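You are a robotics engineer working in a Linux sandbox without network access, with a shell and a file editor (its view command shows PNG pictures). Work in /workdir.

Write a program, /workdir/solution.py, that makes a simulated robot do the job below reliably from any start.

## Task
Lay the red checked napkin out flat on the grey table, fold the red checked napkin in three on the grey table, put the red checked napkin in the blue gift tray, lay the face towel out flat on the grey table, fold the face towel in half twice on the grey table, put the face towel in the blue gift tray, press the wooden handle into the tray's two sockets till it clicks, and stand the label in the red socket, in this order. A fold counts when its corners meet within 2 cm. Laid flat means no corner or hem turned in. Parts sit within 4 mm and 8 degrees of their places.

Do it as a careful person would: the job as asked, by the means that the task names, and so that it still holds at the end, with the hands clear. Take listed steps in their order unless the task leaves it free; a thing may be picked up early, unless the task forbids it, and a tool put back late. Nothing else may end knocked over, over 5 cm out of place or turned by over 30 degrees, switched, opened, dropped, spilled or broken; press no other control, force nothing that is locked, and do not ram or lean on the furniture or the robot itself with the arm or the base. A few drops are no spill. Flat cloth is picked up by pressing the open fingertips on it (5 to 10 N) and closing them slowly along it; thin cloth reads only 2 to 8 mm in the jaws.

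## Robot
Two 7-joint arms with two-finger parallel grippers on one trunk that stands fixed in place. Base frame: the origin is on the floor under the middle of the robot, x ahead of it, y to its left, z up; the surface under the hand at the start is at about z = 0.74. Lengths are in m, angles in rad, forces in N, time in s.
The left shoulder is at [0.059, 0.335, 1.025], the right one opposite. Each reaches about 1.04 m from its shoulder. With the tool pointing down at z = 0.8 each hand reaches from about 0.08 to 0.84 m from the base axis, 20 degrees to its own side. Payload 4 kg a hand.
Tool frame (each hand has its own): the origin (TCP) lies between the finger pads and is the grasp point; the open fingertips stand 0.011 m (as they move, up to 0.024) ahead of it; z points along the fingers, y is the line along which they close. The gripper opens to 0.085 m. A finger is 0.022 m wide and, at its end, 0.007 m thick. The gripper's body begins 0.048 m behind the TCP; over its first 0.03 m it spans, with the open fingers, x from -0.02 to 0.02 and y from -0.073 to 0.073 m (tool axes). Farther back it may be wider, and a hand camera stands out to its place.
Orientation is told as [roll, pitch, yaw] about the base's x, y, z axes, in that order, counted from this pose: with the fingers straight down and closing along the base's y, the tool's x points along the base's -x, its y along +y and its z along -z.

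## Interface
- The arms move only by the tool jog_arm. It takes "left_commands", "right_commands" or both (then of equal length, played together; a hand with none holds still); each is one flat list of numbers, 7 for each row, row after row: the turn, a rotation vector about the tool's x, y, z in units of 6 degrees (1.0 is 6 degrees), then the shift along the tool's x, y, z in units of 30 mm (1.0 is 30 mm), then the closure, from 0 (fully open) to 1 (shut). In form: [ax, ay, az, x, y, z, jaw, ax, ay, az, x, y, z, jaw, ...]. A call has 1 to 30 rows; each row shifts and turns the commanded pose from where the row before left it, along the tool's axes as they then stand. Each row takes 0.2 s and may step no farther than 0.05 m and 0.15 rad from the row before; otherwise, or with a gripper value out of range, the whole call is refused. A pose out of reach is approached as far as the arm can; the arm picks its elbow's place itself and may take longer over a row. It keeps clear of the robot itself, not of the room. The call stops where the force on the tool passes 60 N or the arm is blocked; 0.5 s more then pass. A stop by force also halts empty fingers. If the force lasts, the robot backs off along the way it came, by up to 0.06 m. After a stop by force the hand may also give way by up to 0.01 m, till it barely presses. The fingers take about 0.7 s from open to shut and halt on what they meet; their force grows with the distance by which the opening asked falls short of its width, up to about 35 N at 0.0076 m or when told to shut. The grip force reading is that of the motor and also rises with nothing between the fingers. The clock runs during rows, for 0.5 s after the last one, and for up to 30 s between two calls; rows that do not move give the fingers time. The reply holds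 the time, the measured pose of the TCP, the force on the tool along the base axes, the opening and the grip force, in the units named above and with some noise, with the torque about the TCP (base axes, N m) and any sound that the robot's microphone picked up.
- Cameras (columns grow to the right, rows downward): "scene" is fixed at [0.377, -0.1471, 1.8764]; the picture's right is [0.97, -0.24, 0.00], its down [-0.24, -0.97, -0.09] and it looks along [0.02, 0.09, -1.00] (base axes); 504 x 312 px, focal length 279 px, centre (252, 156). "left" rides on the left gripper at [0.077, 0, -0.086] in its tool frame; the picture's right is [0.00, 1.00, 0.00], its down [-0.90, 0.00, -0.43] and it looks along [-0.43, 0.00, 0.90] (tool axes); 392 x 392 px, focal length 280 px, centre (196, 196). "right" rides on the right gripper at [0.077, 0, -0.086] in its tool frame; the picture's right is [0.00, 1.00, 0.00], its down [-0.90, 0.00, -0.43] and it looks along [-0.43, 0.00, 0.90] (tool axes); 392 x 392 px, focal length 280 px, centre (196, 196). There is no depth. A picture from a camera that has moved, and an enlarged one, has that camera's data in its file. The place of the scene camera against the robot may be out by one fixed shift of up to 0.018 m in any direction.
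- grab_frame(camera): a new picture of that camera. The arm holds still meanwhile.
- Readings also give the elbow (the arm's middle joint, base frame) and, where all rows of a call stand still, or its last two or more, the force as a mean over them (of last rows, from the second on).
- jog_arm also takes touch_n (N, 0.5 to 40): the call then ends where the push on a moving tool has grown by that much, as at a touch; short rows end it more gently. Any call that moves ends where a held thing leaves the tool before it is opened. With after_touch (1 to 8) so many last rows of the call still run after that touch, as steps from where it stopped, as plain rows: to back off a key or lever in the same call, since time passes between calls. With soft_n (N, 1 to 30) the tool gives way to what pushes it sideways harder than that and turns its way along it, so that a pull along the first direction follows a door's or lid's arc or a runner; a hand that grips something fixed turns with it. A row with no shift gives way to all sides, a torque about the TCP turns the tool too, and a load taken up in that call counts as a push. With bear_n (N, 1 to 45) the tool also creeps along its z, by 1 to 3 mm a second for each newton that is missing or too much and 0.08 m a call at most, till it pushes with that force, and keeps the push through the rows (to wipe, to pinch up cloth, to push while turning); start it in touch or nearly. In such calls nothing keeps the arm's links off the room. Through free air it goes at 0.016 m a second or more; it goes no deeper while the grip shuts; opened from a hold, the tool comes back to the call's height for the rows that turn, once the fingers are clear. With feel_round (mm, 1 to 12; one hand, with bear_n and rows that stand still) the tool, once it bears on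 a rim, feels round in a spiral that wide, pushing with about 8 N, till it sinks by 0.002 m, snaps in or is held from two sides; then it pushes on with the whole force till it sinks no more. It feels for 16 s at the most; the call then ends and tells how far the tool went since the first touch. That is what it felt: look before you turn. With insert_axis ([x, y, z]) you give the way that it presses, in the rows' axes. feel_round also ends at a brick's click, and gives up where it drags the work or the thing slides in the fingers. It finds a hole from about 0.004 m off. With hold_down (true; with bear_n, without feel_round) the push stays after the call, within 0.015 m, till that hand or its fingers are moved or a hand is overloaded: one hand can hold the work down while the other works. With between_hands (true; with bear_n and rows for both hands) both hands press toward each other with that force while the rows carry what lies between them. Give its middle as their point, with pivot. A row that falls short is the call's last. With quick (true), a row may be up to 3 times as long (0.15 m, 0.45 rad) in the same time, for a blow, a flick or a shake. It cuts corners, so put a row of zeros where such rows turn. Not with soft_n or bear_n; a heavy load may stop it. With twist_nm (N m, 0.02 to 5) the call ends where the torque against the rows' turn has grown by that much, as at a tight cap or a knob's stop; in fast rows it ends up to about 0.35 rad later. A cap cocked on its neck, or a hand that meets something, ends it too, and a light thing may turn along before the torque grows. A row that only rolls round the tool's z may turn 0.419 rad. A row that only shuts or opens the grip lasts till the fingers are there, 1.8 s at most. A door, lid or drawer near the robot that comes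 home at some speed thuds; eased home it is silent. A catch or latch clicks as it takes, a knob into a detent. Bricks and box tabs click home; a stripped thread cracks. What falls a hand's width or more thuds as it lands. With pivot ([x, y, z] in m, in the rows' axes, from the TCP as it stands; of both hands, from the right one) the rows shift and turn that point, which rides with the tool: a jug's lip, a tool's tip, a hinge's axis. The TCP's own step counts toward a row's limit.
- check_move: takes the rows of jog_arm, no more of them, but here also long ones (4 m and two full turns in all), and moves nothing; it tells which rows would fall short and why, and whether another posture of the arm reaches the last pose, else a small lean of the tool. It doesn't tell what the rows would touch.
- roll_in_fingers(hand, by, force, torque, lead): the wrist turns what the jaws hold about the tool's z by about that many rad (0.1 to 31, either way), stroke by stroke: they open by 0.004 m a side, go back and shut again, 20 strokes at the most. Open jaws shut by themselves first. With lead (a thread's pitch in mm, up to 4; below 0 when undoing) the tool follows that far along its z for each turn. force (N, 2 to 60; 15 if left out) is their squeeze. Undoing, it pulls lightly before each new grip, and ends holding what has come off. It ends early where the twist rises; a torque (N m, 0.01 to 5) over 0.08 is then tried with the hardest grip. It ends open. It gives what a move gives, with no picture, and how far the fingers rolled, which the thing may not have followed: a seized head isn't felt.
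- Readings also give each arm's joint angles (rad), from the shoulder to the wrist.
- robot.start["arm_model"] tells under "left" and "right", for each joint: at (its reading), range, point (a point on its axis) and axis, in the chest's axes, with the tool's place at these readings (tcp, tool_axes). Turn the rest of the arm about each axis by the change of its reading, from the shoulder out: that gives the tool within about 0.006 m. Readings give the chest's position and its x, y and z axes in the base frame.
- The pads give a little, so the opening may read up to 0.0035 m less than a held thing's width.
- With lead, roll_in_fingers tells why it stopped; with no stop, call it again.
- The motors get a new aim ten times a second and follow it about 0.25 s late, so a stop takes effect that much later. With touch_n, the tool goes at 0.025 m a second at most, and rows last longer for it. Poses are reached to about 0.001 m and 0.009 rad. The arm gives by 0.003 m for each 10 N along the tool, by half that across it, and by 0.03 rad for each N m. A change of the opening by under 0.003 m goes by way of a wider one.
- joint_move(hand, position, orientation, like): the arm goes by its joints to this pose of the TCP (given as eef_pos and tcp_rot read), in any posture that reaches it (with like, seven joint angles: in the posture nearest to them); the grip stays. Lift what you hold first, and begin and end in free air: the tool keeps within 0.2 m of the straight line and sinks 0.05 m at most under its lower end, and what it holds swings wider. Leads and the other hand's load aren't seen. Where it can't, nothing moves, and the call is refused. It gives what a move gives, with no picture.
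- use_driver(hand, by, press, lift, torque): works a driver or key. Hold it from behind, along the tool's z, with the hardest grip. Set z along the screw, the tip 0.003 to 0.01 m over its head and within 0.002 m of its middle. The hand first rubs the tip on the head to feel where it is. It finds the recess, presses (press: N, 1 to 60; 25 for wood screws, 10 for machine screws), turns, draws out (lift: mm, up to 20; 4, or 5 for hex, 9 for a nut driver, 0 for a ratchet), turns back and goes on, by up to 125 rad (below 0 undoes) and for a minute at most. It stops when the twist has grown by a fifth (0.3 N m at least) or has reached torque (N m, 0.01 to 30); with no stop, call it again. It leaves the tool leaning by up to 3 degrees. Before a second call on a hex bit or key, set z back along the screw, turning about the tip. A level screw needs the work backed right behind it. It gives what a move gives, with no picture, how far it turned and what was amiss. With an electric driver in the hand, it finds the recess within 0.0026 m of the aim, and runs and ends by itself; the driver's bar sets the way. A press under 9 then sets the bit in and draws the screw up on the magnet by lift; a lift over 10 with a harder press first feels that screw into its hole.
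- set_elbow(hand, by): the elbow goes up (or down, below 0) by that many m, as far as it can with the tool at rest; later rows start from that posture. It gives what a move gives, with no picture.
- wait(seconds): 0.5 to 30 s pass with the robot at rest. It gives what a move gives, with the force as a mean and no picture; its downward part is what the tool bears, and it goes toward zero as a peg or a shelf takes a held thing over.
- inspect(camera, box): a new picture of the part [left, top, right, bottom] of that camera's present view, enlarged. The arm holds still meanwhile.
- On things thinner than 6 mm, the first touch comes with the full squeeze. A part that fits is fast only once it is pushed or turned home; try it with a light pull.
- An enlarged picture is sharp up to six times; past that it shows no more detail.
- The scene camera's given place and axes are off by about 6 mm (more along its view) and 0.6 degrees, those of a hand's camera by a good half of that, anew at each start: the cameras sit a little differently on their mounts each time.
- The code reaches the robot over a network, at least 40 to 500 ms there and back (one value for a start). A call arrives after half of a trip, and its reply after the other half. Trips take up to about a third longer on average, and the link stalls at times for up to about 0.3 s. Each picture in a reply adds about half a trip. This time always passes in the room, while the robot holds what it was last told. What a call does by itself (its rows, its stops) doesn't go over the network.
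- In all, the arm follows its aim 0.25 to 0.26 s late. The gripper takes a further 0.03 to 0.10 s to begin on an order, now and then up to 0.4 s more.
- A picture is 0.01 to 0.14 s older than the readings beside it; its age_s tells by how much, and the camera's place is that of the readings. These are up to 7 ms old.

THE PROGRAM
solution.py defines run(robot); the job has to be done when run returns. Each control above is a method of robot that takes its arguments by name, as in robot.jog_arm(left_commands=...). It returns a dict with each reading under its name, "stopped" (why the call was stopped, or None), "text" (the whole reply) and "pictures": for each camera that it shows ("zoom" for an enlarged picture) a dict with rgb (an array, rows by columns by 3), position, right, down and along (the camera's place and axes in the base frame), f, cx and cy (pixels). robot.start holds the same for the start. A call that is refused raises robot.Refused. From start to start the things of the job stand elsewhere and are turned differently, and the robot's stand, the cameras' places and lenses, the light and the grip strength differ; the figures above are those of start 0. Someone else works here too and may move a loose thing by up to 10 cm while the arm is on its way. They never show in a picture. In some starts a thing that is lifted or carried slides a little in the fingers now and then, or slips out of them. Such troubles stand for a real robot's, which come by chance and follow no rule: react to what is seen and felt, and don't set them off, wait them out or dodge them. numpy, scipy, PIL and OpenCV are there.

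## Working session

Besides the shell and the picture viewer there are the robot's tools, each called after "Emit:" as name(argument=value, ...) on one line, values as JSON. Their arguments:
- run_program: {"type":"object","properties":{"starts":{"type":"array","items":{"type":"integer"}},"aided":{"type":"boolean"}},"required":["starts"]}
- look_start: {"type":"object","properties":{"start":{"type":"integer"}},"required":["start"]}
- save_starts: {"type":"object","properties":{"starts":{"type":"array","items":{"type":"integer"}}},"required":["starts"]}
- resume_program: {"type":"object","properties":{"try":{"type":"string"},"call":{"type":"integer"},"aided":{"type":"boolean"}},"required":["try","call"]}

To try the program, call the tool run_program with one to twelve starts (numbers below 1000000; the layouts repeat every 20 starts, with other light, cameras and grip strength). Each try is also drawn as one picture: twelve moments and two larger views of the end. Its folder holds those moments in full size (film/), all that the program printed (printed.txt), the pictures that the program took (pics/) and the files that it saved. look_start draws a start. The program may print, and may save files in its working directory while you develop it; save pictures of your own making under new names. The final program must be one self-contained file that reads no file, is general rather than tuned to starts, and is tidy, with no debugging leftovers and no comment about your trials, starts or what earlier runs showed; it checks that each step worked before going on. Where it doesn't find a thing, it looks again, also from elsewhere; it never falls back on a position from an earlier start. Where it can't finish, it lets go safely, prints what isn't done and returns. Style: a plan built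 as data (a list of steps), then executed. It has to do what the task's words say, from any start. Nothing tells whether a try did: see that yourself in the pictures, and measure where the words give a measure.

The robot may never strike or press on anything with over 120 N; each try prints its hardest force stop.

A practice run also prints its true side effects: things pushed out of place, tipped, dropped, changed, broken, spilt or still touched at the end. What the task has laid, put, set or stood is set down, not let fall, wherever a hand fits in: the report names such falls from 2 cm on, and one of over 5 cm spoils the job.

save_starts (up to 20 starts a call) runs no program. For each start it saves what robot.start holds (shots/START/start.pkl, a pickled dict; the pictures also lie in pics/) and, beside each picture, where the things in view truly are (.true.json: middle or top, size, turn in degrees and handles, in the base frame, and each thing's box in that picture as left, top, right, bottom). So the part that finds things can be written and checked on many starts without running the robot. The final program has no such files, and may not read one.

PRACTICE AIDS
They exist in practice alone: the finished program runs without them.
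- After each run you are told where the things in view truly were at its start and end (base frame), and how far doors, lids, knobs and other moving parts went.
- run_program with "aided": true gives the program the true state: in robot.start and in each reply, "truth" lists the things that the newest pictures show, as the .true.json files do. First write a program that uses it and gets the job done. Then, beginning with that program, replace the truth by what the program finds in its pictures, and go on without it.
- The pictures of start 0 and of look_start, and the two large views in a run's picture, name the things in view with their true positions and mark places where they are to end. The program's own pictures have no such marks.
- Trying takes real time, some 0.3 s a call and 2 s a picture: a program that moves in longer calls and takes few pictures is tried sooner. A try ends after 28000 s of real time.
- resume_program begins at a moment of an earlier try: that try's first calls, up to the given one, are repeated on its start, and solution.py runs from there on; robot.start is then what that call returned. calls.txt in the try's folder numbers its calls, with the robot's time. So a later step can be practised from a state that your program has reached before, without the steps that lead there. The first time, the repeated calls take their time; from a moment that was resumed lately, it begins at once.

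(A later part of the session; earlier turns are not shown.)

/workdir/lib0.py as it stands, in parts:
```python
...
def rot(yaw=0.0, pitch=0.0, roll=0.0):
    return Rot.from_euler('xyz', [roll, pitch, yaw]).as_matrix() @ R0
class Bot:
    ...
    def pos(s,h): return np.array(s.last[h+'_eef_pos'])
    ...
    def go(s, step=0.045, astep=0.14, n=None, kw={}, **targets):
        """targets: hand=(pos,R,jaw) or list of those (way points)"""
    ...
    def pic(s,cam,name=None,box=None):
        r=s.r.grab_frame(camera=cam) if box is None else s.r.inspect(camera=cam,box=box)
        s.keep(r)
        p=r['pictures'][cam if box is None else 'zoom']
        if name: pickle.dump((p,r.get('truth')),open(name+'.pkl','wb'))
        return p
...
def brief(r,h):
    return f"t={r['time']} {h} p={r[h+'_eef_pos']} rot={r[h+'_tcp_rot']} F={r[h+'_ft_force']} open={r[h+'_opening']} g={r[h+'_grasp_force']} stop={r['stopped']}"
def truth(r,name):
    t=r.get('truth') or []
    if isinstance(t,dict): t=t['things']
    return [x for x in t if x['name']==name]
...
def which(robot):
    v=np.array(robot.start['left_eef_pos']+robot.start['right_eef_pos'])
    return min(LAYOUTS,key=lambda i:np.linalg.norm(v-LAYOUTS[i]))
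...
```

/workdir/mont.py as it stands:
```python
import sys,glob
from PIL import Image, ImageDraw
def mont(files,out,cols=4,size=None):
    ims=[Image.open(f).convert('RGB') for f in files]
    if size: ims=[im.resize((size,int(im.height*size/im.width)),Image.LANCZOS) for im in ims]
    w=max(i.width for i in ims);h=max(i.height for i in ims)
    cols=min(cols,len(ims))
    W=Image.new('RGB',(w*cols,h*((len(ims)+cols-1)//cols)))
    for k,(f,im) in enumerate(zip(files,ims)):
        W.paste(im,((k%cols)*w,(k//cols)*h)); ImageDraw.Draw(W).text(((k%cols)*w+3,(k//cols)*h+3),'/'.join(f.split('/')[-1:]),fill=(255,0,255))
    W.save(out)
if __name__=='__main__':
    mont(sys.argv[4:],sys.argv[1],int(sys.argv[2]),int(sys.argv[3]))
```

Emit:
run_program(starts=[0,1,3], aided=true)

```text
start 0: the program ran to its end; ended at 33 s after 18 calls; force stops 0; side effects: none; picture: runs/005_start0/film.png
truly, at the start (base frame, m): red checked napkin middle [0.412, 0.218, 0.767]; grey table top [0.605, -0.1, 0.74], turned -90.0 degrees; blue gift tray top [0.5, -0.415, 0.743], turned -90.0 degrees; face towel middle [0.636, 0.221, 0.76]; label middle [0.584, 0.062, 0.79], turned -76.0 degrees; tray handle middle [0.62, -0.093, 0.819], turned -76.0 degrees; woven table mat middle [0.394, 0.215, 0.741], turned -89.0 degrees; woven table mat middle [0.631, 0.247, 0.741], turned -86.0 degrees; trimmings holder middle [0.617, -0.069, 0.752], turned -76.0 degrees; gift tray middle [0.492, -0.415, 0.769], turned -90.0 degrees
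truly, at the end (base frame, m): red checked napkin middle [0.413, 0.218, 0.767]; grey table top [0.605, -0.1, 0.74], turned -90.0 degrees; blue gift tray top [0.5, -0.415, 0.743], turned -90.0 degrees; face towel middle [0.414, -0.031, 0.75]; label middle [0.584, 0.062, 0.79], turned -76.0 degrees; tray handle middle [0.62, -0.093, 0.819], turned -76.0 degrees; woven table mat middle [0.394, 0.215, 0.741], turned -89.0 degrees; woven table mat middle [0.631, 0.247, 0.741], turned -86.0 degrees; trimmings holder middle [0.617, -0.069, 0.752], turned -76.0 degrees
wall 1797871485.069665
2.8 t=2.8 left p=[0.7022, 0.1256, 0.7744] rot=[0.0, -0.005, 0.599] F=[0.4, -0.3, 1.4] open=0.04 g=0.1 stop=None
stopped stopped in row 2 (left hand): the force on the tool changed by as much as was asked; the commanded pose now lies on the row's line, as far along as the tool got
6.5 t=4.1 left p=[0.7034, 0.1262, 0.7672] rot=[-0.002, -0.002, 0.598] F=[0.6, 0.1, 0.6] open=0.04 g=0.1 stop=stopped in row 2 (left hand): the force on the tool changed by as much as was asked; the commanded pose now lies on the row's line, as far along as the tool got
11.1 t=5.3 left p=[0.7034, 0.1261, 0.7664] rot=[-0.002, -0.002, 0.598] F=[-1.3, -0.6, 3.7] open=0.0403 g=0.2 stop=None
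21.0 t=7.8 left p=[0.7049, 0.1266, 0.7673] rot=[0.0, 0.0, 0.6] F=[-0.1, 1.5, 6.7] open=0.0028 g=25.0 stop=None
42.5 t=14.2 left p=[0.3998, -0.0026, 1.2465] rot=[0.002, 0.602, 1.571] F=[0.0, -0.5, -0.9] open=0.0028 g=25.0 stop=None
53.8 t=18.0 right p=[0.4389, -0.3495, 1.0483] rot=[3.133, 1.295, 1.668] F=[0.1, -0.5, 0.2] open=0.0852 g=0.0 stop=None
[{'name': 'face towel', 'centre': [0.4, -0.027, 1.048], 'corners': [[0.459, -0.022, 0.978], [0.42, 0.06, 1.023], [0.332, -0.008, 0.936], [0.424, -0.081, 0.918]], 'top_z': 1.238}]
69.6 t=21.2 left p=[0.3984, -0.1977, 1.1981] rot=[0.0, 0.599, 1.574] F=[-0.4, -0.3, -2.2] open=0.0028 g=24.9 stop=None
88.2 t=26.2 left p=[0.4019, 0.1498, 0.8009] rot=[-0.002, 0.602, 1.572] F=[-0.3, 0.4, 0.4] open=0.0028 g=25.4 stop=None
92.5 t=27.4 left p=[0.4022, 0.1498, 0.8009] rot=[-0.002, 0.6, 1.573] F=[-0.2, -1.0, -0.4] open=0.0507 g=0.2 stop=None
99.7 t=29.2 left p=[0.4019, 0.3038, 1.0017] rot=[-0.005, 0.599, 1.574] F=[1.0, 1.2, 0.6] open=0.0507 g=0.1 stop=None
[ 0.4        -0.01753307  1.08922591] [[ 0.         -1.          0.        ]
 [-0.90255347  0.         -0.4305778 ]
 [ 0.4305778   0.         -0.90255347]]
103.9 t=32.8 right p=[0.3995, -0.0509, 1.0471] rot=[-0.003, -0.002, -0.197] F=[0.5, 0.5, 0.7] open=0.0852 g=0.0 stop=None
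[{'name': 'face towel', 'centre': [0.414, -0.031, 0.75], 'corners': [[0.508, 0.014, 0.743], [0.425, 0.158, 0.756], [0.32, -0.137, 0.748], [0.372, -0.219, 0.748]], 'top_z': 0.776}]
wall 1797871590.929387

start 1: the program ran to its end; ended at 37 s after 18 calls; force stops 0; side effects: none; picture: runs/005_start1/film.png
truly, at the start (base frame, m): red checked napkin middle [0.41, 0.22, 0.767]; grey table top [0.605, -0.1, 0.74], turned -90.0 degrees; blue gift tray top [0.5, -0.415, 0.743], turned -90.0 degrees; face towel middle [0.636, 0.224, 0.761]; label middle [0.631, 0.026, 0.79], turned -80.0 degrees; tray handle middle [0.655, -0.131, 0.819], turned -80.0 degrees; woven table mat middle [0.403, 0.22, 0.741], turned -96.0 degrees; woven table mat middle [0.625, 0.217, 0.741], turned -93.0 degrees; gift tray middle [0.492, -0.415, 0.769], turned -90.0 degrees; trimmings holder middle [0.654, -0.107, 0.752], turned -80.0 degrees
truly, at the end (base frame, m): red checked napkin middle [0.397, 0.064, 0.756]; grey table top [0.605, -0.1, 0.74], turned -90.0 degrees; blue gift tray top [0.5, -0.415, 0.743], turned -90.0 degrees; face towel middle [0.636, 0.224, 0.761]; label middle [0.631, 0.026, 0.79], turned -80.0 degrees; tray handle middle [0.655, -0.131, 0.819], turned -80.0 degrees; woven table mat middle [0.403, 0.22, 0.741], turned -96.0 degrees; woven table mat middle [0.625, 0.217, 0.741], turned -93.0 degrees; trimmings holder middle [0.654, -0.107, 0.752], turned -80.0 degrees
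wall 1797871483.0144444
2.3 t=2.2 left p=[0.4091, 0.2103, 0.829] rot=[0.005, 0.003, 0.598] F=[-0.5, 0.0, -0.5] open=0.0247 g=0.0 stop=None
stopped stopped in row 7 (left hand): the force on the tool changed by as much as was asked; the commanded pose now lies on the row's line, as far along as the tool got
14.3 t=5.5 left p=[0.4109, 0.21, 0.7716] rot=[-0.002, 0.0, 0.597] F=[-0.1, -0.5, 1.1] open=0.0248 g=0.6 stop=stopped in row 7 (left hand): the force on the tool changed by as much as was asked; the commanded pose now lies on the row's line, as far along as the tool got
20.2 t=6.5 left p=[0.4111, 0.21, 0.7711] rot=[-0.002, 0.0, 0.597] F=[-0.7, -0.4, 2.4] open=0.0248 g=0.3 stop=None
51.4 t=13.1 left p=[0.4113, 0.2097, 0.7715] rot=[-0.004, -0.002, 0.597] F=[-0.2, 0.3, 2.9] open=0.0064 g=4.6 stop=None
86.4 t=17.7 left p=[0.4011, -0.0004, 1.2] rot=[0.005, 0.597, 1.576] F=[-0.2, 0.5, 0.5] open=0.0035 g=28.9 stop=None
106.1 t=21.5 right p=[0.4381, -0.3482, 1.0487] rot=[-3.141, 1.298, 1.681] F=[1.0, 0.1, 0.3] open=0.085 g=0.0 stop=None
[{'name': 'red checked napkin', 'centre': [0.395, -0.014, 1.145], 'corners': [[0.434, -0.073, 1.099], [0.435, 0.027, 1.136], [0.344, 0.017, 1.094], [0.396, -0.081, 1.071]], 'top_z': 1.202}]
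126.5 t=24.5 left p=[0.4008, -0.2002, 1.0504] rot=[-0.003, 0.6, 1.574] F=[1.3, 0.8, 0.5] open=0.0035 g=29.2 stop=None
147.9 t=28.9 left p=[0.4004, 0.0982, 0.7737] rot=[-0.011, 0.613, 1.566] F=[1.0, -2.9, 13.4] open=0.0035 g=28.6 stop=None
161.2 t=31.4 left p=[0.3999, 0.0991, 0.7755] rot=[-0.01, 0.613, 1.564] F=[-0.7, 0.7, 0.5] open=0.0512 g=0.1 stop=None
165.6 t=33.4 left p=[0.3997, 0.2973, 0.9943] rot=[-0.006, 0.604, 1.574] F=[-0.5, -0.2, 0.0] open=0.0512 g=0.0 stop=None
[ 0.4        -0.01753307  1.08922591] [[ 0.         -1.          0.        ]
 [-0.90255347  0.         -0.4305778 ]
 [ 0.4305778   0.         -0.90255347]]
169.0 t=36.9 right p=[0.3998, -0.0506, 1.0485] rot=[-0.005, 0.0, -0.203] F=[-0.4, -0.5, 0.6] open=0.085 g=0.0 stop=None
[{'name': 'red checked napkin', 'centre': [0.397, 0.064, 0.756], 'corners': [[0.454, 0.122, 0.755], [0.318, 0.091, 0.748], [0.351, 0.012, 0.745], [0.46, -0.039, 0.741]], 'top_z': 0.796}]
wall 1797871653.911884

start 3: the program ran to its end; ended at 33 s after 18 calls; force stops 0; side effects: none; picture: runs/005_start3/film.png
truly, at the start (base frame, m): red checked napkin middle [0.412, 0.22, 0.768]; grey table top [0.605, -0.1, 0.74], turned -90.0 degrees; blue gift tray top [0.5, -0.415, 0.743], turned -90.0 degrees; face towel middle [0.638, 0.22, 0.76]; label middle [0.722, 0.054, 0.79], turned -98.0 degrees; tray handle middle [0.698, -0.103, 0.819], turned -98.0 degrees; woven table mat middle [0.624, 0.253, 0.741], turned -88.0 degrees; woven table mat middle [0.396, 0.236, 0.741], turned -95.0 degrees; trimmings holder middle [0.704, -0.079, 0.752], turned -98.0 degrees; gift tray middle [0.492, -0.415, 0.769], turned -90.0 degrees
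truly, at the end (base frame, m): red checked napkin middle [0.4, -0.02, 0.749]; grey table top [0.605, -0.1, 0.74], turned -90.0 degrees; blue gift tray top [0.5, -0.415, 0.743], turned -90.0 degrees; face towel middle [0.638, 0.22, 0.76]; label middle [0.722, 0.054, 0.79], turned -98.0 degrees; tray handle middle [0.698, -0.103, 0.819], turned -98.0 degrees; woven table mat middle [0.396, 0.236, 0.741], turned -95.0 degrees; woven table mat middle [0.624, 0.253, 0.741], turned -88.0 degrees; trimmings holder middle [0.704, -0.079, 0.752], turned -98.0 degrees
wall 1797871483.0138438
3.1 t=2.4 left p=[0.3772, 0.2587, 0.8096] rot=[-0.002, 0.002, 0.719] F=[-0.4, -0.1, -0.7] open=0.0401 g=0.1 stop=None
stopped stopped in row 5 (left hand): the force on the tool changed by as much as was asked; the commanded pose now lies on the row's line, as far along as the tool got
13.5 t=5.0 left p=[0.3792, 0.2541, 0.7699] rot=[-0.004, 0.0, 0.719] F=[0.3, 0.2, 1.6] open=0.0401 g=0.4 stop=stopped in row 5 (left hand): the force on the tool changed by as much as was asked; the commanded pose now lies on the row's line, as far along as the tool got
19.4 t=6.2 left p=[0.3797, 0.254, 0.769] rot=[-0.005, 0.0, 0.719] F=[-0.9, 0.2, 4.6] open=0.0403 g=0.4 stop=None
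33.0 t=9.1 left p=[0.3797, 0.2543, 0.7705] rot=[-0.004, -0.005, 0.717] F=[-0.2, 1.3, 7.2] open=0.0022 g=32.8 stop=None
58.4 t=14.0 left p=[0.4009, -0.0002, 1.1988] rot=[0.001, 0.597, 1.569] F=[-0.8, -0.3, -0.8] open=0.0022 g=32.5 stop=None
75.6 t=17.8 right p=[0.4382, -0.3468, 1.0498] rot=[3.128, 1.302, 1.667] F=[0.2, -0.8, 0.6] open=0.085 g=0.0 stop=None
[{'name': 'red checked napkin', 'centre': [0.406, -0.022, 1.058], 'corners': [[0.458, -0.025, 1.135], [0.418, 0.036, 0.963], [0.359, -0.043, 1.042], [0.413, -0.077, 0.963]], 'top_z': 1.198}]
94.9 t=21.3 left p=[0.4, -0.2019, 1.0488] rot=[0.005, 0.604, 1.574] F=[-0.2, -0.4, 0.4] open=0.0022 g=32.5 stop=None
117.6 t=25.5 left p=[0.3998, 0.1017, 0.7713] rot=[0.006, 0.608, 1.576] F=[0.7, 0.2, 3.9] open=0.0022 g=32.7 stop=None
121.8 t=26.8 left p=[0.4004, 0.1012, 0.7706] rot=[0.009, 0.607, 1.578] F=[-1.2, -0.7, -1.1] open=0.0506 g=0.1 stop=None
124.0 t=28.8 left p=[0.3999, 0.2999, 0.9999] rot=[0.0, 0.602, 1.576] F=[0.4, 0.3, -1.0] open=0.0506 g=0.1 stop=None
[ 0.4        -0.01753307  1.08922591] [[ 0.         -1.          0.        ]
 [-0.90255347  0.         -0.4305778 ]
 [ 0.4305778   0.         -0.90255347]]
127.7 t=32.3 right p=[0.3971, -0.0526, 1.0449] rot=[-0.002, 0.0, -0.201] F=[0.5, -0.3, -0.8] open=0.085 g=0.1 stop=None
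[{'name': 'red checked napkin', 'centre': [0.4, -0.02, 0.749], 'corners': [[0.475, -0.138, 0.741], [0.459, 0.064, 0.741], [0.293, 0.012, 0.743], [0.37, -0.13, 0.756]], 'top_z': 0.775}]
wall 1797871612.7552443
```

```bash
cd /workdir; f=""; for d in $(ls -d runs/* | tail -3); do echo $d; cut -c1-260 $d/printed.txt | grep -v '^stopped'; f="$f $(ls $d/pics/*.png | tail -n +4 | grep -v scene)"; done; python3 mont.py tmp/m.png 5 0 $f
```

```text
runs/005_start0
wall 1797871485.069665
2.8 t=2.8 left p=[0.7022, 0.1256, 0.7744] rot=[0.0, -0.005, 0.599] F=[0.4, -0.3, 1.4] open=0.04 g=0.1 stop=None
6.5 t=4.1 left p=[0.7034, 0.1262, 0.7672] rot=[-0.002, -0.002, 0.598] F=[0.6, 0.1, 0.6] open=0.04 g=0.1 stop=stopped in row 2 (left hand): the force on the tool changed by as much as was asked; the commanded pose now lies on the row's line, as far along as the
11.1 t=5.3 left p=[0.7034, 0.1261, 0.7664] rot=[-0.002, -0.002, 0.598] F=[-1.3, -0.6, 3.7] open=0.0403 g=0.2 stop=None
21.0 t=7.8 left p=[0.7049, 0.1266, 0.7673] rot=[0.0, 0.0, 0.6] F=[-0.1, 1.5, 6.7] open=0.0028 g=25.0 stop=None
42.5 t=14.2 left p=[0.3998, -0.0026, 1.2465] rot=[0.002, 0.602, 1.571] F=[0.0, -0.5, -0.9] open=0.0028 g=25.0 stop=None
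53.8 t=18.0 right p=[0.4389, -0.3495, 1.0483] rot=[3.133, 1.295, 1.668] F=[0.1, -0.5, 0.2] open=0.0852 g=0.0 stop=None
[{'name': 'face towel', 'centre': [0.4, -0.027, 1.048], 'corners': [[0.459, -0.022, 0.978], [0.42, 0.06, 1.023], [0.332, -0.008, 0.936], [0.424, -0.081, 0.918]], 'top_z': 1.238}]
69.6 t=21.2 left p=[0.3984, -0.1977, 1.1981] rot=[0.0, 0.599, 1.574] F=[-0.4, -0.3, -2.2] open=0.0028 g=24.9 stop=None
88.2 t=26.2 left p=[0.4019, 0.1498, 0.8009] rot=[-0.002, 0.602, 1.572] F=[-0.3, 0.4, 0.4] open=0.0028 g=25.4 stop=None
92.5 t=27.4 left p=[0.4022, 0.1498, 0.8009] rot=[-0.002, 0.6, 1.573] F=[-0.2, -1.0, -0.4] open=0.0507 g=0.2 stop=None
99.7 t=29.2 left p=[0.4019, 0.3038, 1.0017] rot=[-0.005, 0.599, 1.574] F=[1.0, 1.2, 0.6] open=0.0507 g=0.1 stop=None
[ 0.4        -0.01753307  1.08922591] [[ 0.         -1.          0.        ]
 [-0.90255347  0.         -0.4305778 ]
 [ 0.4305778   0.         -0.90255347]]
103.9 t=32.8 right p=[0.3995, -0.0509, 1.0471] rot=[-0.003, -0.002, -0.197] F=[0.5, 0.5, 0.7] open=0.0852 g=0.0 stop=None
[{'name': 'face towel', 'centre': [0.414, -0.031, 0.75], 'corners': [[0.508, 0.014, 0.743], [0.425, 0.158, 0.756], [0.32, -0.137, 0.748], [0.372, -0.219, 0.748]], 'top_z': 0.776}]
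wall 1797871590.929387
runs/005_start1
wall 1797871483.0144444
2.3 t=2.2 left p=[0.4091, 0.2103, 0.829] rot=[0.005, 0.003, 0.598] F=[-0.5, 0.0, -0.5] open=0.0247 g=0.0 stop=None
14.3 t=5.5 left p=[0.4109, 0.21, 0.7716] rot=[-0.002, 0.0, 0.597] F=[-0.1, -0.5, 1.1] open=0.0248 g=0.6 stop=stopped in row 7 (left hand): the force on the tool changed by as much as was asked; the commanded pose now lies on the row's line, as far along as the
20.2 t=6.5 left p=[0.4111, 0.21, 0.7711] rot=[-0.002, 0.0, 0.597] F=[-0.7, -0.4, 2.4] open=0.0248 g=0.3 stop=None
51.4 t=13.1 left p=[0.4113, 0.2097, 0.7715] rot=[-0.004, -0.002, 0.597] F=[-0.2, 0.3, 2.9] open=0.0064 g=4.6 stop=None
86.4 t=17.7 left p=[0.4011, -0.0004, 1.2] rot=[0.005, 0.597, 1.576] F=[-0.2, 0.5, 0.5] open=0.0035 g=28.9 stop=None
106.1 t=21.5 right p=[0.4381, -0.3482, 1.0487] rot=[-3.141, 1.298, 1.681] F=[1.0, 0.1, 0.3] open=0.085 g=0.0 stop=None
[{'name': 'red checked napkin', 'centre': [0.395, -0.014, 1.145], 'corners': [[0.434, -0.073, 1.099], [0.435, 0.027, 1.136], [0.344, 0.017, 1.094], [0.396, -0.081, 1.071]], 'top_z': 1.202}]
126.5 t=24.5 left p=[0.4008, -0.2002, 1.0504] rot=[-0.003, 0.6, 1.574] F=[1.3, 0.8, 0.5] open=0.0035 g=29.2 stop=None
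147.9 t=28.9 left p=[0.4004, 0.0982, 0.7737] rot=[-0.011, 0.613, 1.566] F=[1.0, -2.9, 13.4] open=0.0035 g=28.6 stop=None
161.2 t=31.4 left p=[0.3999, 0.0991, 0.7755] rot=[-0.01, 0.613, 1.564] F=[-0.7, 0.7, 0.5] open=0.0512 g=0.1 stop=None
165.6 t=33.4 left p=[0.3997, 0.2973, 0.9943] rot=[-0.006, 0.604, 1.574] F=[-0.5, -0.2, 0.0] open=0.0512 g=0.0 stop=None
[ 0.4        -0.01753307  1.08922591] [[ 0.         -1.          0.        ]
 [-0.90255347  0.         -0.4305778 ]
 [ 0.4305778   0.         -0.90255347]]
169.0 t=36.9 right p=[0.3998, -0.0506, 1.0485] rot=[-0.005, 0.0, -0.203] F=[-0.4, -0.5, 0.6] open=0.085 g=0.0 stop=None
[{'name': 'red checked napkin', 'centre': [0.397, 0.064, 0.756], 'corners': [[0.454, 0.122, 0.755], [0.318, 0.091, 0.748], [0.351, 0.012, 0.745], [0.46, -0.039, 0.741]], 'top_z': 0.796}]
wall 1797871653.911884
runs/005_start3
wall 1797871483.0138438
3.1 t=2.4 left p=[0.3772, 0.2587, 0.8096] rot=[-0.002, 0.002, 0.719] F=[-0.4, -0.1, -0.7] open=0.0401 g=0.1 stop=None
13.5 t=5.0 left p=[0.3792, 0.2541, 0.7699] rot=[-0.004, 0.0, 0.719] F=[0.3, 0.2, 1.6] open=0.0401 g=0.4 stop=stopped in row 5 (left hand): the force on the tool changed by as much as was asked; the commanded pose now lies on the row's line, as far along as the
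19.4 t=6.2 left p=[0.3797, 0.254, 0.769] rot=[-0.005, 0.0, 0.719] F=[-0.9, 0.2, 4.6] open=0.0403 g=0.4 stop=None
33.0 t=9.1 left p=[0.3797, 0.2543, 0.7705] rot=[-0.004, -0.005, 0.717] F=[-0.2, 1.3, 7.2] open=0.0022 g=32.8 stop=None
58.4 t=14.0 left p=[0.4009, -0.0002, 1.1988] rot=[0.001, 0.597, 1.569] F=[-0.8, -0.3, -0.8] open=0.0022 g=32.5 stop=None
75.6 t=17.8 right p=[0.4382, -0.3468, 1.0498] rot=[3.128, 1.302, 1.667] F=[0.2, -0.8, 0.6] open=0.085 g=0.0 stop=None
[{'name': 'red checked napkin', 'centre': [0.406, -0.022, 1.058], 'corners': [[0.458, -0.025, 1.135], [0.418, 0.036, 0.963], [0.359, -0.043, 1.042], [0.413, -0.077, 0.963]], 'top_z': 1.198}]
94.9 t=21.3 left p=[0.4, -0.2019, 1.0488] rot=[0.005, 0.604, 1.574] F=[-0.2, -0.4, 0.4] open=0.0022 g=32.5 stop=None
117.6 t=25.5 left p=[0.3998, 0.1017, 0.7713] rot=[0.006, 0.608, 1.576] F=[0.7, 0.2, 3.9] open=0.0022 g=32.7 stop=None
121.8 t=26.8 left p=[0.4004, 0.1012, 0.7706] rot=[0.009, 0.607, 1.578] F=[-1.2, -0.7, -1.1] open=0.0506 g=0.1 stop=None
124.0 t=28.8 left p=[0.3999, 0.2999, 0.9999] rot=[0.0, 0.602, 1.576] F=[0.4, 0.3, -1.0] open=0.0506 g=0.1 stop=None
[ 0.4        -0.01753307  1.08922591] [[ 0.         -1.          0.        ]
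 [-0.90255347  0.         -0.4305778 ]
 [ 0.4305778   0.         -0.90255347]]
127.7 t=32.3 right p=[0.3971, -0.0526, 1.0449] rot=[-0.002, 0.0, -0.201] F=[0.5, -0.3, -0.8] open=0.085 g=0.1 stop=None
[{'name': 'red checked napkin', 'centre': [0.4, -0.02, 0.749], 'corners': [[0.475, -0.138, 0.741], [0.459, 0.064, 0.741], [0.293, 0.012, 0.743], [0.37, -0.13, 0.756]], 'top_z': 0.775}]
wall 1797871612.7552443
```

View /workdir/tmp/m.png

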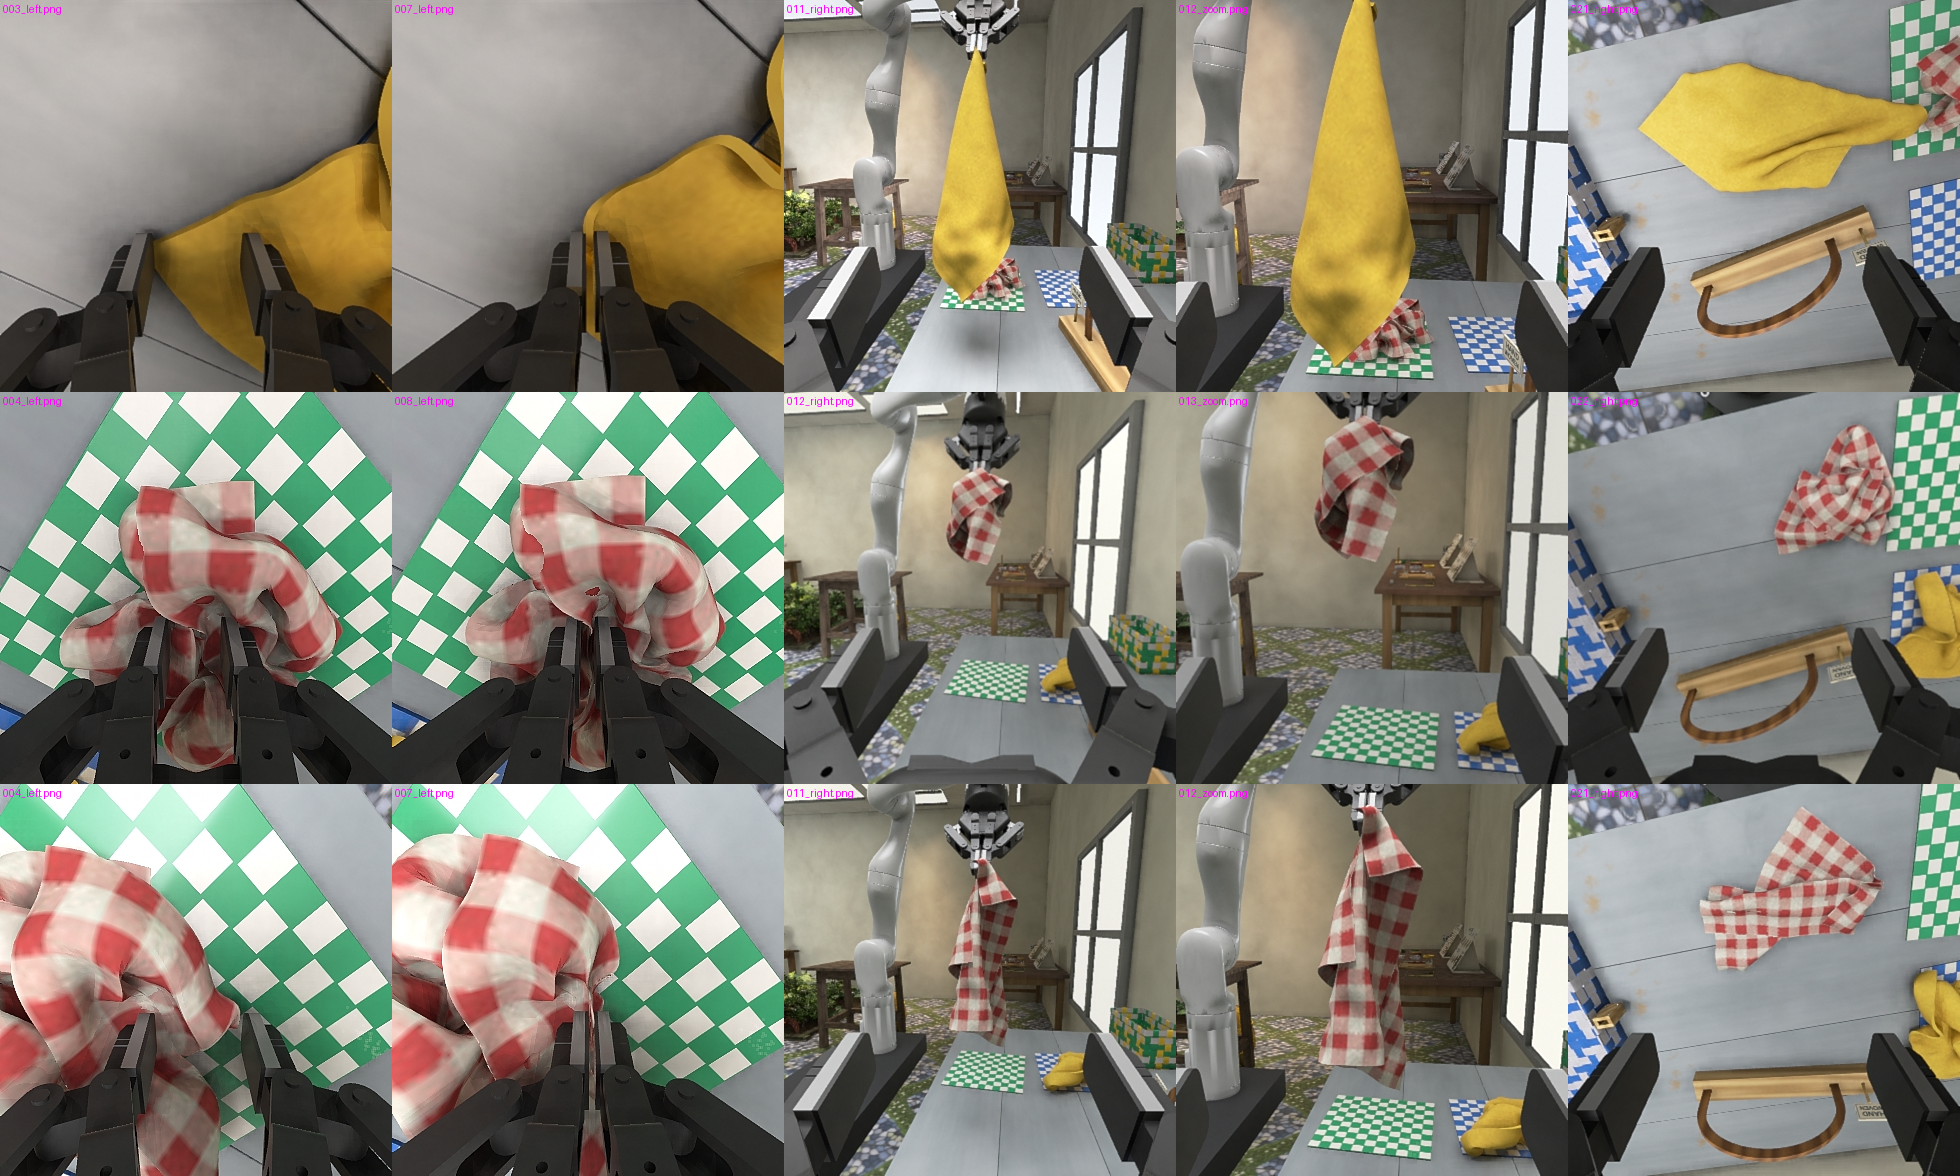

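```bash
cd /workdir; cat > body.py <<'EOF'
def run(robot):
    b=Bot(robot); t=time.time(); k=which(robot)
    def P(r,h='left'): print(brief(r,h)[:130])
    if k==1:
        H=truth(robot.start,'trimmings holder')[0]; c=np.array(H['centre']); a=np.radians(H['yaw']); n=np.array([-np.sin(a),np.cos(a),0])
        R=rot(a+np.pi/2,-0.5); p=c-n*0.06; p[2]=0.768
        P(b.go(left=([0.35,0.4,1.05],None,0),right=(p+[0,0,0.15],R,1)),'right')
        P(b.go(right=(p,R,1)),'right')
        P(b.go(right=(p+n*0.06,R,1),step=0.01,kw=dict(touch_n=10)),'right')
        b.pic('right')
        P(b.go(right=(p+[0,0,0.15],R,1)),'right')
    elif k==6:
        P(b.go(left=([0.36,0.06,0.80],None,1),right=([0.45,-0.29,0.85],None,1)))
        P(b.go(left=([0.36,0.06,0.75],None,1),step=0.01,kw=dict(touch_n=4)))
        P(b.go(left=([0.36,0.03,b.pos('left')[2]],None,1),step=0.01,kw=dict(bear_n=7)))
        P(b.go(left=([0.36,0.06,0.90],None,1),right=([0.42,-0.28,0.79],None,1)))
        P(b.go(right=([0.42,-0.325,0.79],None,1),step=0.01,kw=dict(touch_n=8)),'right')
        P(b.go(right=([0.42,-0.28,0.90],None,1)),'right')
    b.pic('scene')
EOF
cat lib0.py body.py > solution.py
```

```text
(no output)
```

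Emit:
run_program(starts=[1,6], aided=true)

```text
start 1: the program ran to its end; ended at 10 s after 6 calls; force stops 0; side effects: none; picture: runs/006_start1/film.png
truly, at the start (base frame, m): red checked napkin middle [0.41, 0.22, 0.767]; grey table top [0.605, -0.1, 0.74], turned -90.0 degrees; blue gift tray top [0.5, -0.415, 0.743], turned -90.0 degrees; face towel middle [0.636, 0.224, 0.761]; label middle [0.631, 0.026, 0.79], turned -80.0 degrees; tray handle middle [0.655, -0.131, 0.819], turned -80.0 degrees; woven table mat middle [0.403, 0.22, 0.741], turned -96.0 degrees; woven table mat middle [0.625, 0.217, 0.741], turned -93.0 degrees; gift tray middle [0.492, -0.415, 0.769], turned -90.0 degrees; trimmings holder middle [0.654, -0.107, 0.752], turned -80.0 degrees
truly, at the end (base frame, m): red checked napkin middle [0.41, 0.22, 0.767]; grey table top [0.605, -0.1, 0.74], turned -90.0 degrees; blue gift tray top [0.5, -0.415, 0.743], turned -90.0 degrees; face towel middle [0.636, 0.224, 0.761]; label middle [0.674, 0.03, 0.79], turned -80.0 degrees; tray handle middle [0.697, -0.126, 0.818], turned -81.0 degrees; trimmings holder middle [0.699, -0.102, 0.752], turned -81.0 degrees; gift tray middle [0.492, -0.415, 0.769], turned -90.0 degrees; woven table mat middle [0.403, 0.22, 0.741], turned -96.0 degrees; woven table mat middle [0.625, 0.217, 0.741], turned -93.0 degrees
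t=3.8 right p=[0.5946, -0.1177, 0.9169] rot=[-0.004, -0.499, 0.178] F=[0.4, 0.9, 0.5] open=0.0 g=20.9 stop=None
t=5.4 right p=[0.5949, -0.1162, 0.7686] rot=[-0.004, -0.499, 0.178] F=[0.1, 0.3, -0.8] open=0.0 g=21.4 stop=None
t=8.4 right p=[0.6537, -0.1084, 0.7681] rot=[0.007, -0.496, 0.164] F=[-1.3, -1.1, -0.5] open=0.0 g=18.6 stop=None
t=10.0 right p=[0.5957, -0.1165, 0.918] rot=[-0.004, -0.503, 0.18] F=[-0.2, -0.1, -0.3] open=0.0 g=21.2 stop=None

start 6: the program ran to its end; ended at 11 s after 7 calls; force stops 0; side effects: none; picture: runs/006_start6/film.png
truly, at the start (base frame, m): red checked napkin middle [0.411, 0.219, 0.767]; grey table top [0.605, -0.1, 0.74], turned -90.0 degrees; blue gift tray top [0.5, -0.415, 0.743], turned -90.0 degrees; face towel middle [0.637, 0.22, 0.759]; label middle [0.555, 0.065, 0.79], turned -82.0 degrees; tray handle middle [0.575, -0.092, 0.819], turned -82.0 degrees; woven table mat middle [0.396, 0.118, 0.741], turned -82.0 degrees; trimmings holder middle [0.575, -0.068, 0.752], turned -82.0 degrees; gift tray middle [0.492, -0.415, 0.769], turned -90.0 degrees; woven table mat middle [0.654, 0.216, 0.741], turned -93.0 degrees
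truly, at the end (base frame, m): red checked napkin middle [0.412, 0.213, 0.766]; grey table top [0.605, -0.1, 0.74], turned -90.0 degrees; blue gift tray top [0.504, -0.432, 0.743], turned -87.0 degrees; face towel middle [0.637, 0.22, 0.759]; label middle [0.555, 0.065, 0.79], turned -82.0 degrees; tray handle middle [0.575, -0.092, 0.819], turned -82.0 degrees; woven table mat middle [0.396, 0.09, 0.741], turned -83.0 degrees; gift tray middle [0.496, -0.432, 0.769], turned -87.0 degrees; trimmings holder middle [0.575, -0.068, 0.752], turned -82.0 degrees; woven table mat middle [0.654, 0.216, 0.741], turned -93.0 degrees
t=2.2 left p=[0.3596, 0.0611, 0.7995] rot=[0.004, 0.005, 0.002] F=[0.2, 0.3, 0.8] open=0.0 g=17.1 stop=None
stopped stopped in row 5 (left hand): the force on the tool changed by as much as was asked; the commanded pose now lies on the row's line, as far along as the tool got
t=4.5 left p=[0.3605, 0.0597, 0.7669] rot=[0.002, 0.003, 0.002] F=[0.4, -0.8, 0.8] open=0.0 g=11.3 stop=stopped in row 5 (left han
t=5.8 left p=[0.3608, 0.0297, 0.7666] rot=[0.004, 0.0, 0.002] F=[0.6, 2.2, 6.9] open=0.0 g=10.8 stop=None
t=7.2 left p=[0.3592, 0.0601, 0.8967] rot=[-0.002, -0.002, 0.002] F=[-0.2, -0.1, -0.3] open=0.0 g=16.9 stop=None
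t=9.6 right p=[0.4194, -0.3249, 0.7908] rot=[-0.002, -0.002, 0.0] F=[-0.1, 0.8, 0.3] open=0.0 g=17.3 stop=None
t=10.8 right p=[0.4204, -0.28, 0.8999] rot=[-0.004, -0.004, 0.0] F=[0.2, -0.4, -0.7] open=0.0 g=16.7 stop=None
```

```bash
mkdir -p /workdir/src; cd /workdir; cat > src/10_core.py <<'EOF'
import cv2
import numpy as np
from scipy import ndimage, optimize
from scipy.spatial.transform import Rotation

HANDS = ("left", "right")
SIDE = {"left": 1.0, "right": -1.0}
TOOL_DOWN = np.diag([-1.0, 1.0, -1.0])
FULL_OPENING = 0.0853
QUARTER = np.pi / 2


class StepFailed(Exception):
    """A step of the plan could not be brought to its end."""


# ------------------------------------------------------------------ geometry

def unit(v):
    v = np.asarray(v, float)
    return v / max(np.linalg.norm(v), 1e-12)


def heading(angle):
    return np.array([np.cos(angle), np.sin(angle)])


def bearing(v):
    return float(np.arctan2(v[1], v[0]))


def left_of(v):
    return np.array([-v[1], v[0]])


def nearest_turn(angle, to, period=2 * np.pi):
    """The angle plus the multiple of the period that lies nearest to `to`."""
    return to + (angle - to + period / 2) % period - period / 2


def pose(xy, z, yaw=0.0, pitch=0.0, roll=0.0):
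    """A tool pose: position, then yaw (not wrapped, it tells the wrist's winding), pitch and roll."""
    return np.array([xy[0], xy[1], z, yaw, pitch, roll], float)


def axes_of(p):
    return Rotation.from_euler("xyz", [p[5], p[4], p[3]]).as_matrix() @ TOOL_DOWN


def shifted(p, dx=0.0, dy=0.0, dz=0.0):
    return p + np.array([dx, dy, dz, 0, 0, 0])


def tip_reach(opening):
    """How far the fingertips stand ahead of the TCP at this opening."""
    return 0.024 - 0.013 * (opening / FULL_OPENING) ** 2.3


# -------------------------------------------------------------------- motion

class Arms:
    """Both arms, moved through way points given in the base frame."""

    def __init__(self, robot):
        self.robot = robot
        self.reading = robot.start
        self.aim = {h: np.zeros(6) for h in HANDS}
        self.aim = {h: self.measured(h) for h in HANDS}
        self.gap = {h: FULL_OPENING for h in HANDS}

    def measured(self, hand):
        roll, pitch, yaw = self.reading[hand + "_tcp_rot"]
        return np.r_[self.reading[hand + "_eef_pos"], nearest_turn(yaw, self.aim[hand][3]), pitch, roll]

    def opening(self, hand):
        return self.reading[hand + "_opening"]

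    def force(self, hand):
        return np.array(self.reading[hand + "_ft_force"])

    def note(self, reply):
        if "left_eef_pos" in reply:
            self.reading = reply
        return reply

    def play(self, tracks, gaps=None, **options):
        """Runs one row for each pose of the tracks; gaps holds each hand's opening, or one for each row."""
        count = len(next(iter(tracks.values())))
        rows = {}
        for hand, track in tracks.items():
            widths = np.broadcast_to((gaps or {}).get(hand, self.gap[hand]), count)
            before, rows[hand] = self.aim[hand], []
            for p, width in zip(track, widths):
                axes = axes_of(before)
                turn = Rotation.from_matrix(axes.T @ axes_of(p)).as_rotvec() / np.radians(6)
                shift = axes.T @ (p[:3] - before[:3]) / 0.03
                rows[hand].append([*turn, *shift, np.clip(1 - width / FULL_OPENING, 0, 1)])
                before = p
        for first in range(0, count, 30):
            last = min(first + 30, count) - 1
            commands = {h + "_commands": [float(v) for row in rows[h][first:last + 1] for v in row] for h in rows}
            reply = self.note(self.robot.jog_arm(**commands, **options))
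            for hand, track in tracks.items():
                self.aim[hand] = np.array(track[last])
                self.gap[hand] = FULL_OPENING * (1 - rows[hand][last][6])
            if reply["stopped"] or "bear_n" in options or "out of reach" in reply["text"]:
                for hand in tracks:
                    self.aim[hand] = self.measured(hand)
            if reply["stopped"]:
                break
        return reply

    def move(self, paths, gaps=None, speed=0.22, spin=0.7, **options):
        """Moves the hands together through their way points, slowing down toward the last one."""
        points = {h: np.vstack([self.aim[h], np.atleast_2d(p)]) for h, p in paths.items()}
        legs = np.max([np.maximum(np.linalg.norm(np.diff(p[:, :3], axis=0), axis=1) / speed,
                                  np.linalg.norm(np.diff(p[:, 3:], axis=0), axis=1) / spin)
                       for p in points.values()], axis=0)
        marks = np.r_[0, np.cumsum(np.maximum(legs, 1e-6))]
        weights = np.ones(int(np.ceil(marks[-1] / 0.2 + 0.35)))
        if len(weights) > 2:
            weights = np.r_[weights[1:], 0.65, 0.25]
        times = np.cumsum(weights) / weights.sum() * marks[-1]
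        tracks = {h: np.column_stack([np.interp(times, marks, column) for column in p.T]) for h, p in points.items()}
        return self.play(tracks, gaps, **options)

    def hold(self, gaps, rows=1, **options):
        """Rows that stand still and only work the fingers."""
        return self.play({h: [self.aim[h]] * rows for h in gaps}, gaps, **options)
EOF
cat > src/90_dev.py <<'EOF'

# ---- development helpers
import pickle, time
_T0 = time.time()
def log(*a):
    with open('log.txt', 'a') as f:
        print('%5.0f' % (time.time() - _T0), *[np.round(x, 4).tolist() if isinstance(x, (np.ndarray, float)) else x for x in a], file=f)
def state(A, tag='', hands=HANDS):
    r = A.reading
    for h in hands:
        e = A.measured(h) - A.aim[h]
        log(tag, h, 't', r['time'], 'p', np.round(A.measured(h), 3), 'err', np.round(e * 1000, 1), 'F', r[h + '_ft_force'], 'open', r[h + '_opening'], 'q', np.round(r[h + '_joint angles'], 1), (r['stopped'] or '')[:40], 'OUT' if 'out of reach' in r['text'] else '')
def truth(r, name):
    t = r.get('truth') or []
    if isinstance(t, dict): t = t['things']
    return [x for x in t if x['name'] == name]
def snap(A, cam, name=None, box=None):
    r = A.note(A.robot.grab_frame(camera=cam) if box is None else A.robot.inspect(camera=cam, box=box))
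    p = r['pictures'][cam if box is None else 'zoom']
    if name: pickle.dump((p, {k: v for k, v in r.items() if k != 'pictures'}), open(name + '.pkl', 'wb'))
    return p
EOF
grep -A4 '^LAYOUTS' lib0.py | head -4 >> src/90_dev.py
cat > body.py <<'EOF'
def run(robot):
    A=Arms(robot); k=which(robot)
    def M(tag,paths,gaps=None,**kw):
        A.move(paths,gaps,**kw); state(A,tag,list(paths))
    Q=QUARTER
    M('a',{'left':pose([0.45,0.25],1.1,Q,0.3),'right':pose([0.45,-0.15],1.15,-Q,0.3)})
    A.hold({'left':0.085,'right':0.085},2); state(A,'rest')
    snap(A,'right','v1'); snap(A,'left','v2')
    M('b',{'left':pose([0.33,0.0],0.85,Q,0.3),'right':pose([0.33,-0.23],0.85,-Q,0.3)})
    A.hold({'left':0.04,'right':0.04},2); state(A,'rest')
    M('c',{'left':pose([0.33,-0.03],0.772,Q,0.3),'right':pose([0.33,-0.21],0.772,-Q,0.3)})
    A.hold({'left':0.04,'right':0.04},3,bear_n=6); state(A,'bear')
    A.hold({'left':np.linspace(0.03,0,4),'right':np.linspace(0.03,0,4)},4,bear_n=6); state(A,'bear')
    snap(A,'right','v3'); snap(A,'scene')
    M('d',{'left':pose([0.33,-0.03],1.1,Q,0.3),'right':pose([0.33,-0.21],1.1,-Q,0.3)})
    for s in (0.16,0.14,0.12,0.10,0.08):
        M('e',{'left':pose([0.45,-0.12+s/2],1.1,Q,0.5),'right':pose([0.45,-0.12-s/2],1.1,-Q,0.5)})
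        log(A.reading['text'][-600:] if 'reach' in A.reading['text'] or A.reading['stopped'] else '')
    snap(A,'scene',None,[150,60,350,260])
    M('f',{'left':pose([0.26,0.0],1.05,Q,0.3),'right':pose([0.26,-0.25],1.05,-Q,0.3)})
    M('g',{'left':pose([0.26,0.0],0.85,Q,0.3),'right':pose([0.26,-0.25],0.85,-Q,0.3)})
    M('h',{'left':pose([0.26,0.0],1.05,Q,0.3),'right':pose([0.26,-0.25],1.05,-Q,0.3)})
    M('i',{'left':pose([0.6,0.0],1.05,Q,0.3),'right':pose([0.6,-0.25],1.05,-Q,0.3)})
    M('j',{'left':pose([0.58,-0.12],1.0,2*Q,0.3),'right':pose([0.33,-0.12],1.0,0,0.3)})
    M('k',{'left':pose([0.45,0.0],1.05,Q,0.3),'right':pose([0.45,-0.25],1.05,-Q,0.3)})
    M('l',{'left':pose([0.33,-0.12],1.0,0,0.3),'right':pose([0.58,-0.12],1.0,-2*Q,0.3)})
    M('m',{'left':pose([0.45,0.0],1.05,Q,0.3),'right':pose([0.45,-0.25],1.05,-Q,0.3)})
    A.hold({'left':0.085,'right':0.085},2); state(A,'rest')
    for g in (0.085,0.07,0.06,0.05,0.04,0.02,0.0):
        A.hold({'left':g},1)
        M('down',{'left':pose([0.45,0.0],0.775,Q,0.0)})
        A.hold({'left':g},5,bear_n=3); state(A,'tip %.3f'%g,['left'])
        M('up',{'left':pose([0.45,0.0],0.78,Q,0.0)})
EOF
cat src/10_core.py src/90_dev.py body.py > solution.py
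```

```text
(no output)
```

Emit:
run_program(starts=[3])

```text
start 3: the program ran to its end; ended at 81 s after 55 calls; force stops 0; side effects: none; picture: runs/007_start3/film.png
truly, at the start (base frame, m): red checked napkin middle [0.412, 0.22, 0.768]; grey table top [0.605, -0.1, 0.74], turned -90.0 degrees; blue gift tray top [0.5, -0.415, 0.743], turned -90.0 degrees; face towel middle [0.638, 0.22, 0.76]; label middle [0.722, 0.054, 0.79], turned -98.0 degrees; tray handle middle [0.698, -0.103, 0.819], turned -98.0 degrees; woven table mat middle [0.624, 0.253, 0.741], turned -88.0 degrees; woven table mat middle [0.396, 0.236, 0.741], turned -95.0 degrees; trimmings holder middle [0.704, -0.079, 0.752], turned -98.0 degrees; gift tray middle [0.492, -0.415, 0.769], turned -90.0 degrees
truly, at the end (base frame, m): red checked napkin middle [0.412, 0.22, 0.768]; grey table top [0.605, -0.1, 0.74], turned -90.0 degrees; blue gift tray top [0.5, -0.415, 0.743], turned -90.0 degrees; face towel middle [0.638, 0.22, 0.76]; label middle [0.722, 0.054, 0.79], turned -98.0 degrees; tray handle middle [0.698, -0.103, 0.819], turned -98.0 degrees; woven table mat middle [0.396, 0.236, 0.741], turned -95.0 degrees; trimmings holder middle [0.704, -0.079, 0.752], turned -98.0 degrees; woven table mat middle [0.624, 0.253, 0.741], turned -88.0 degrees; gift tray middle [0.492, -0.415, 0.769], turned -90.0 degrees
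```

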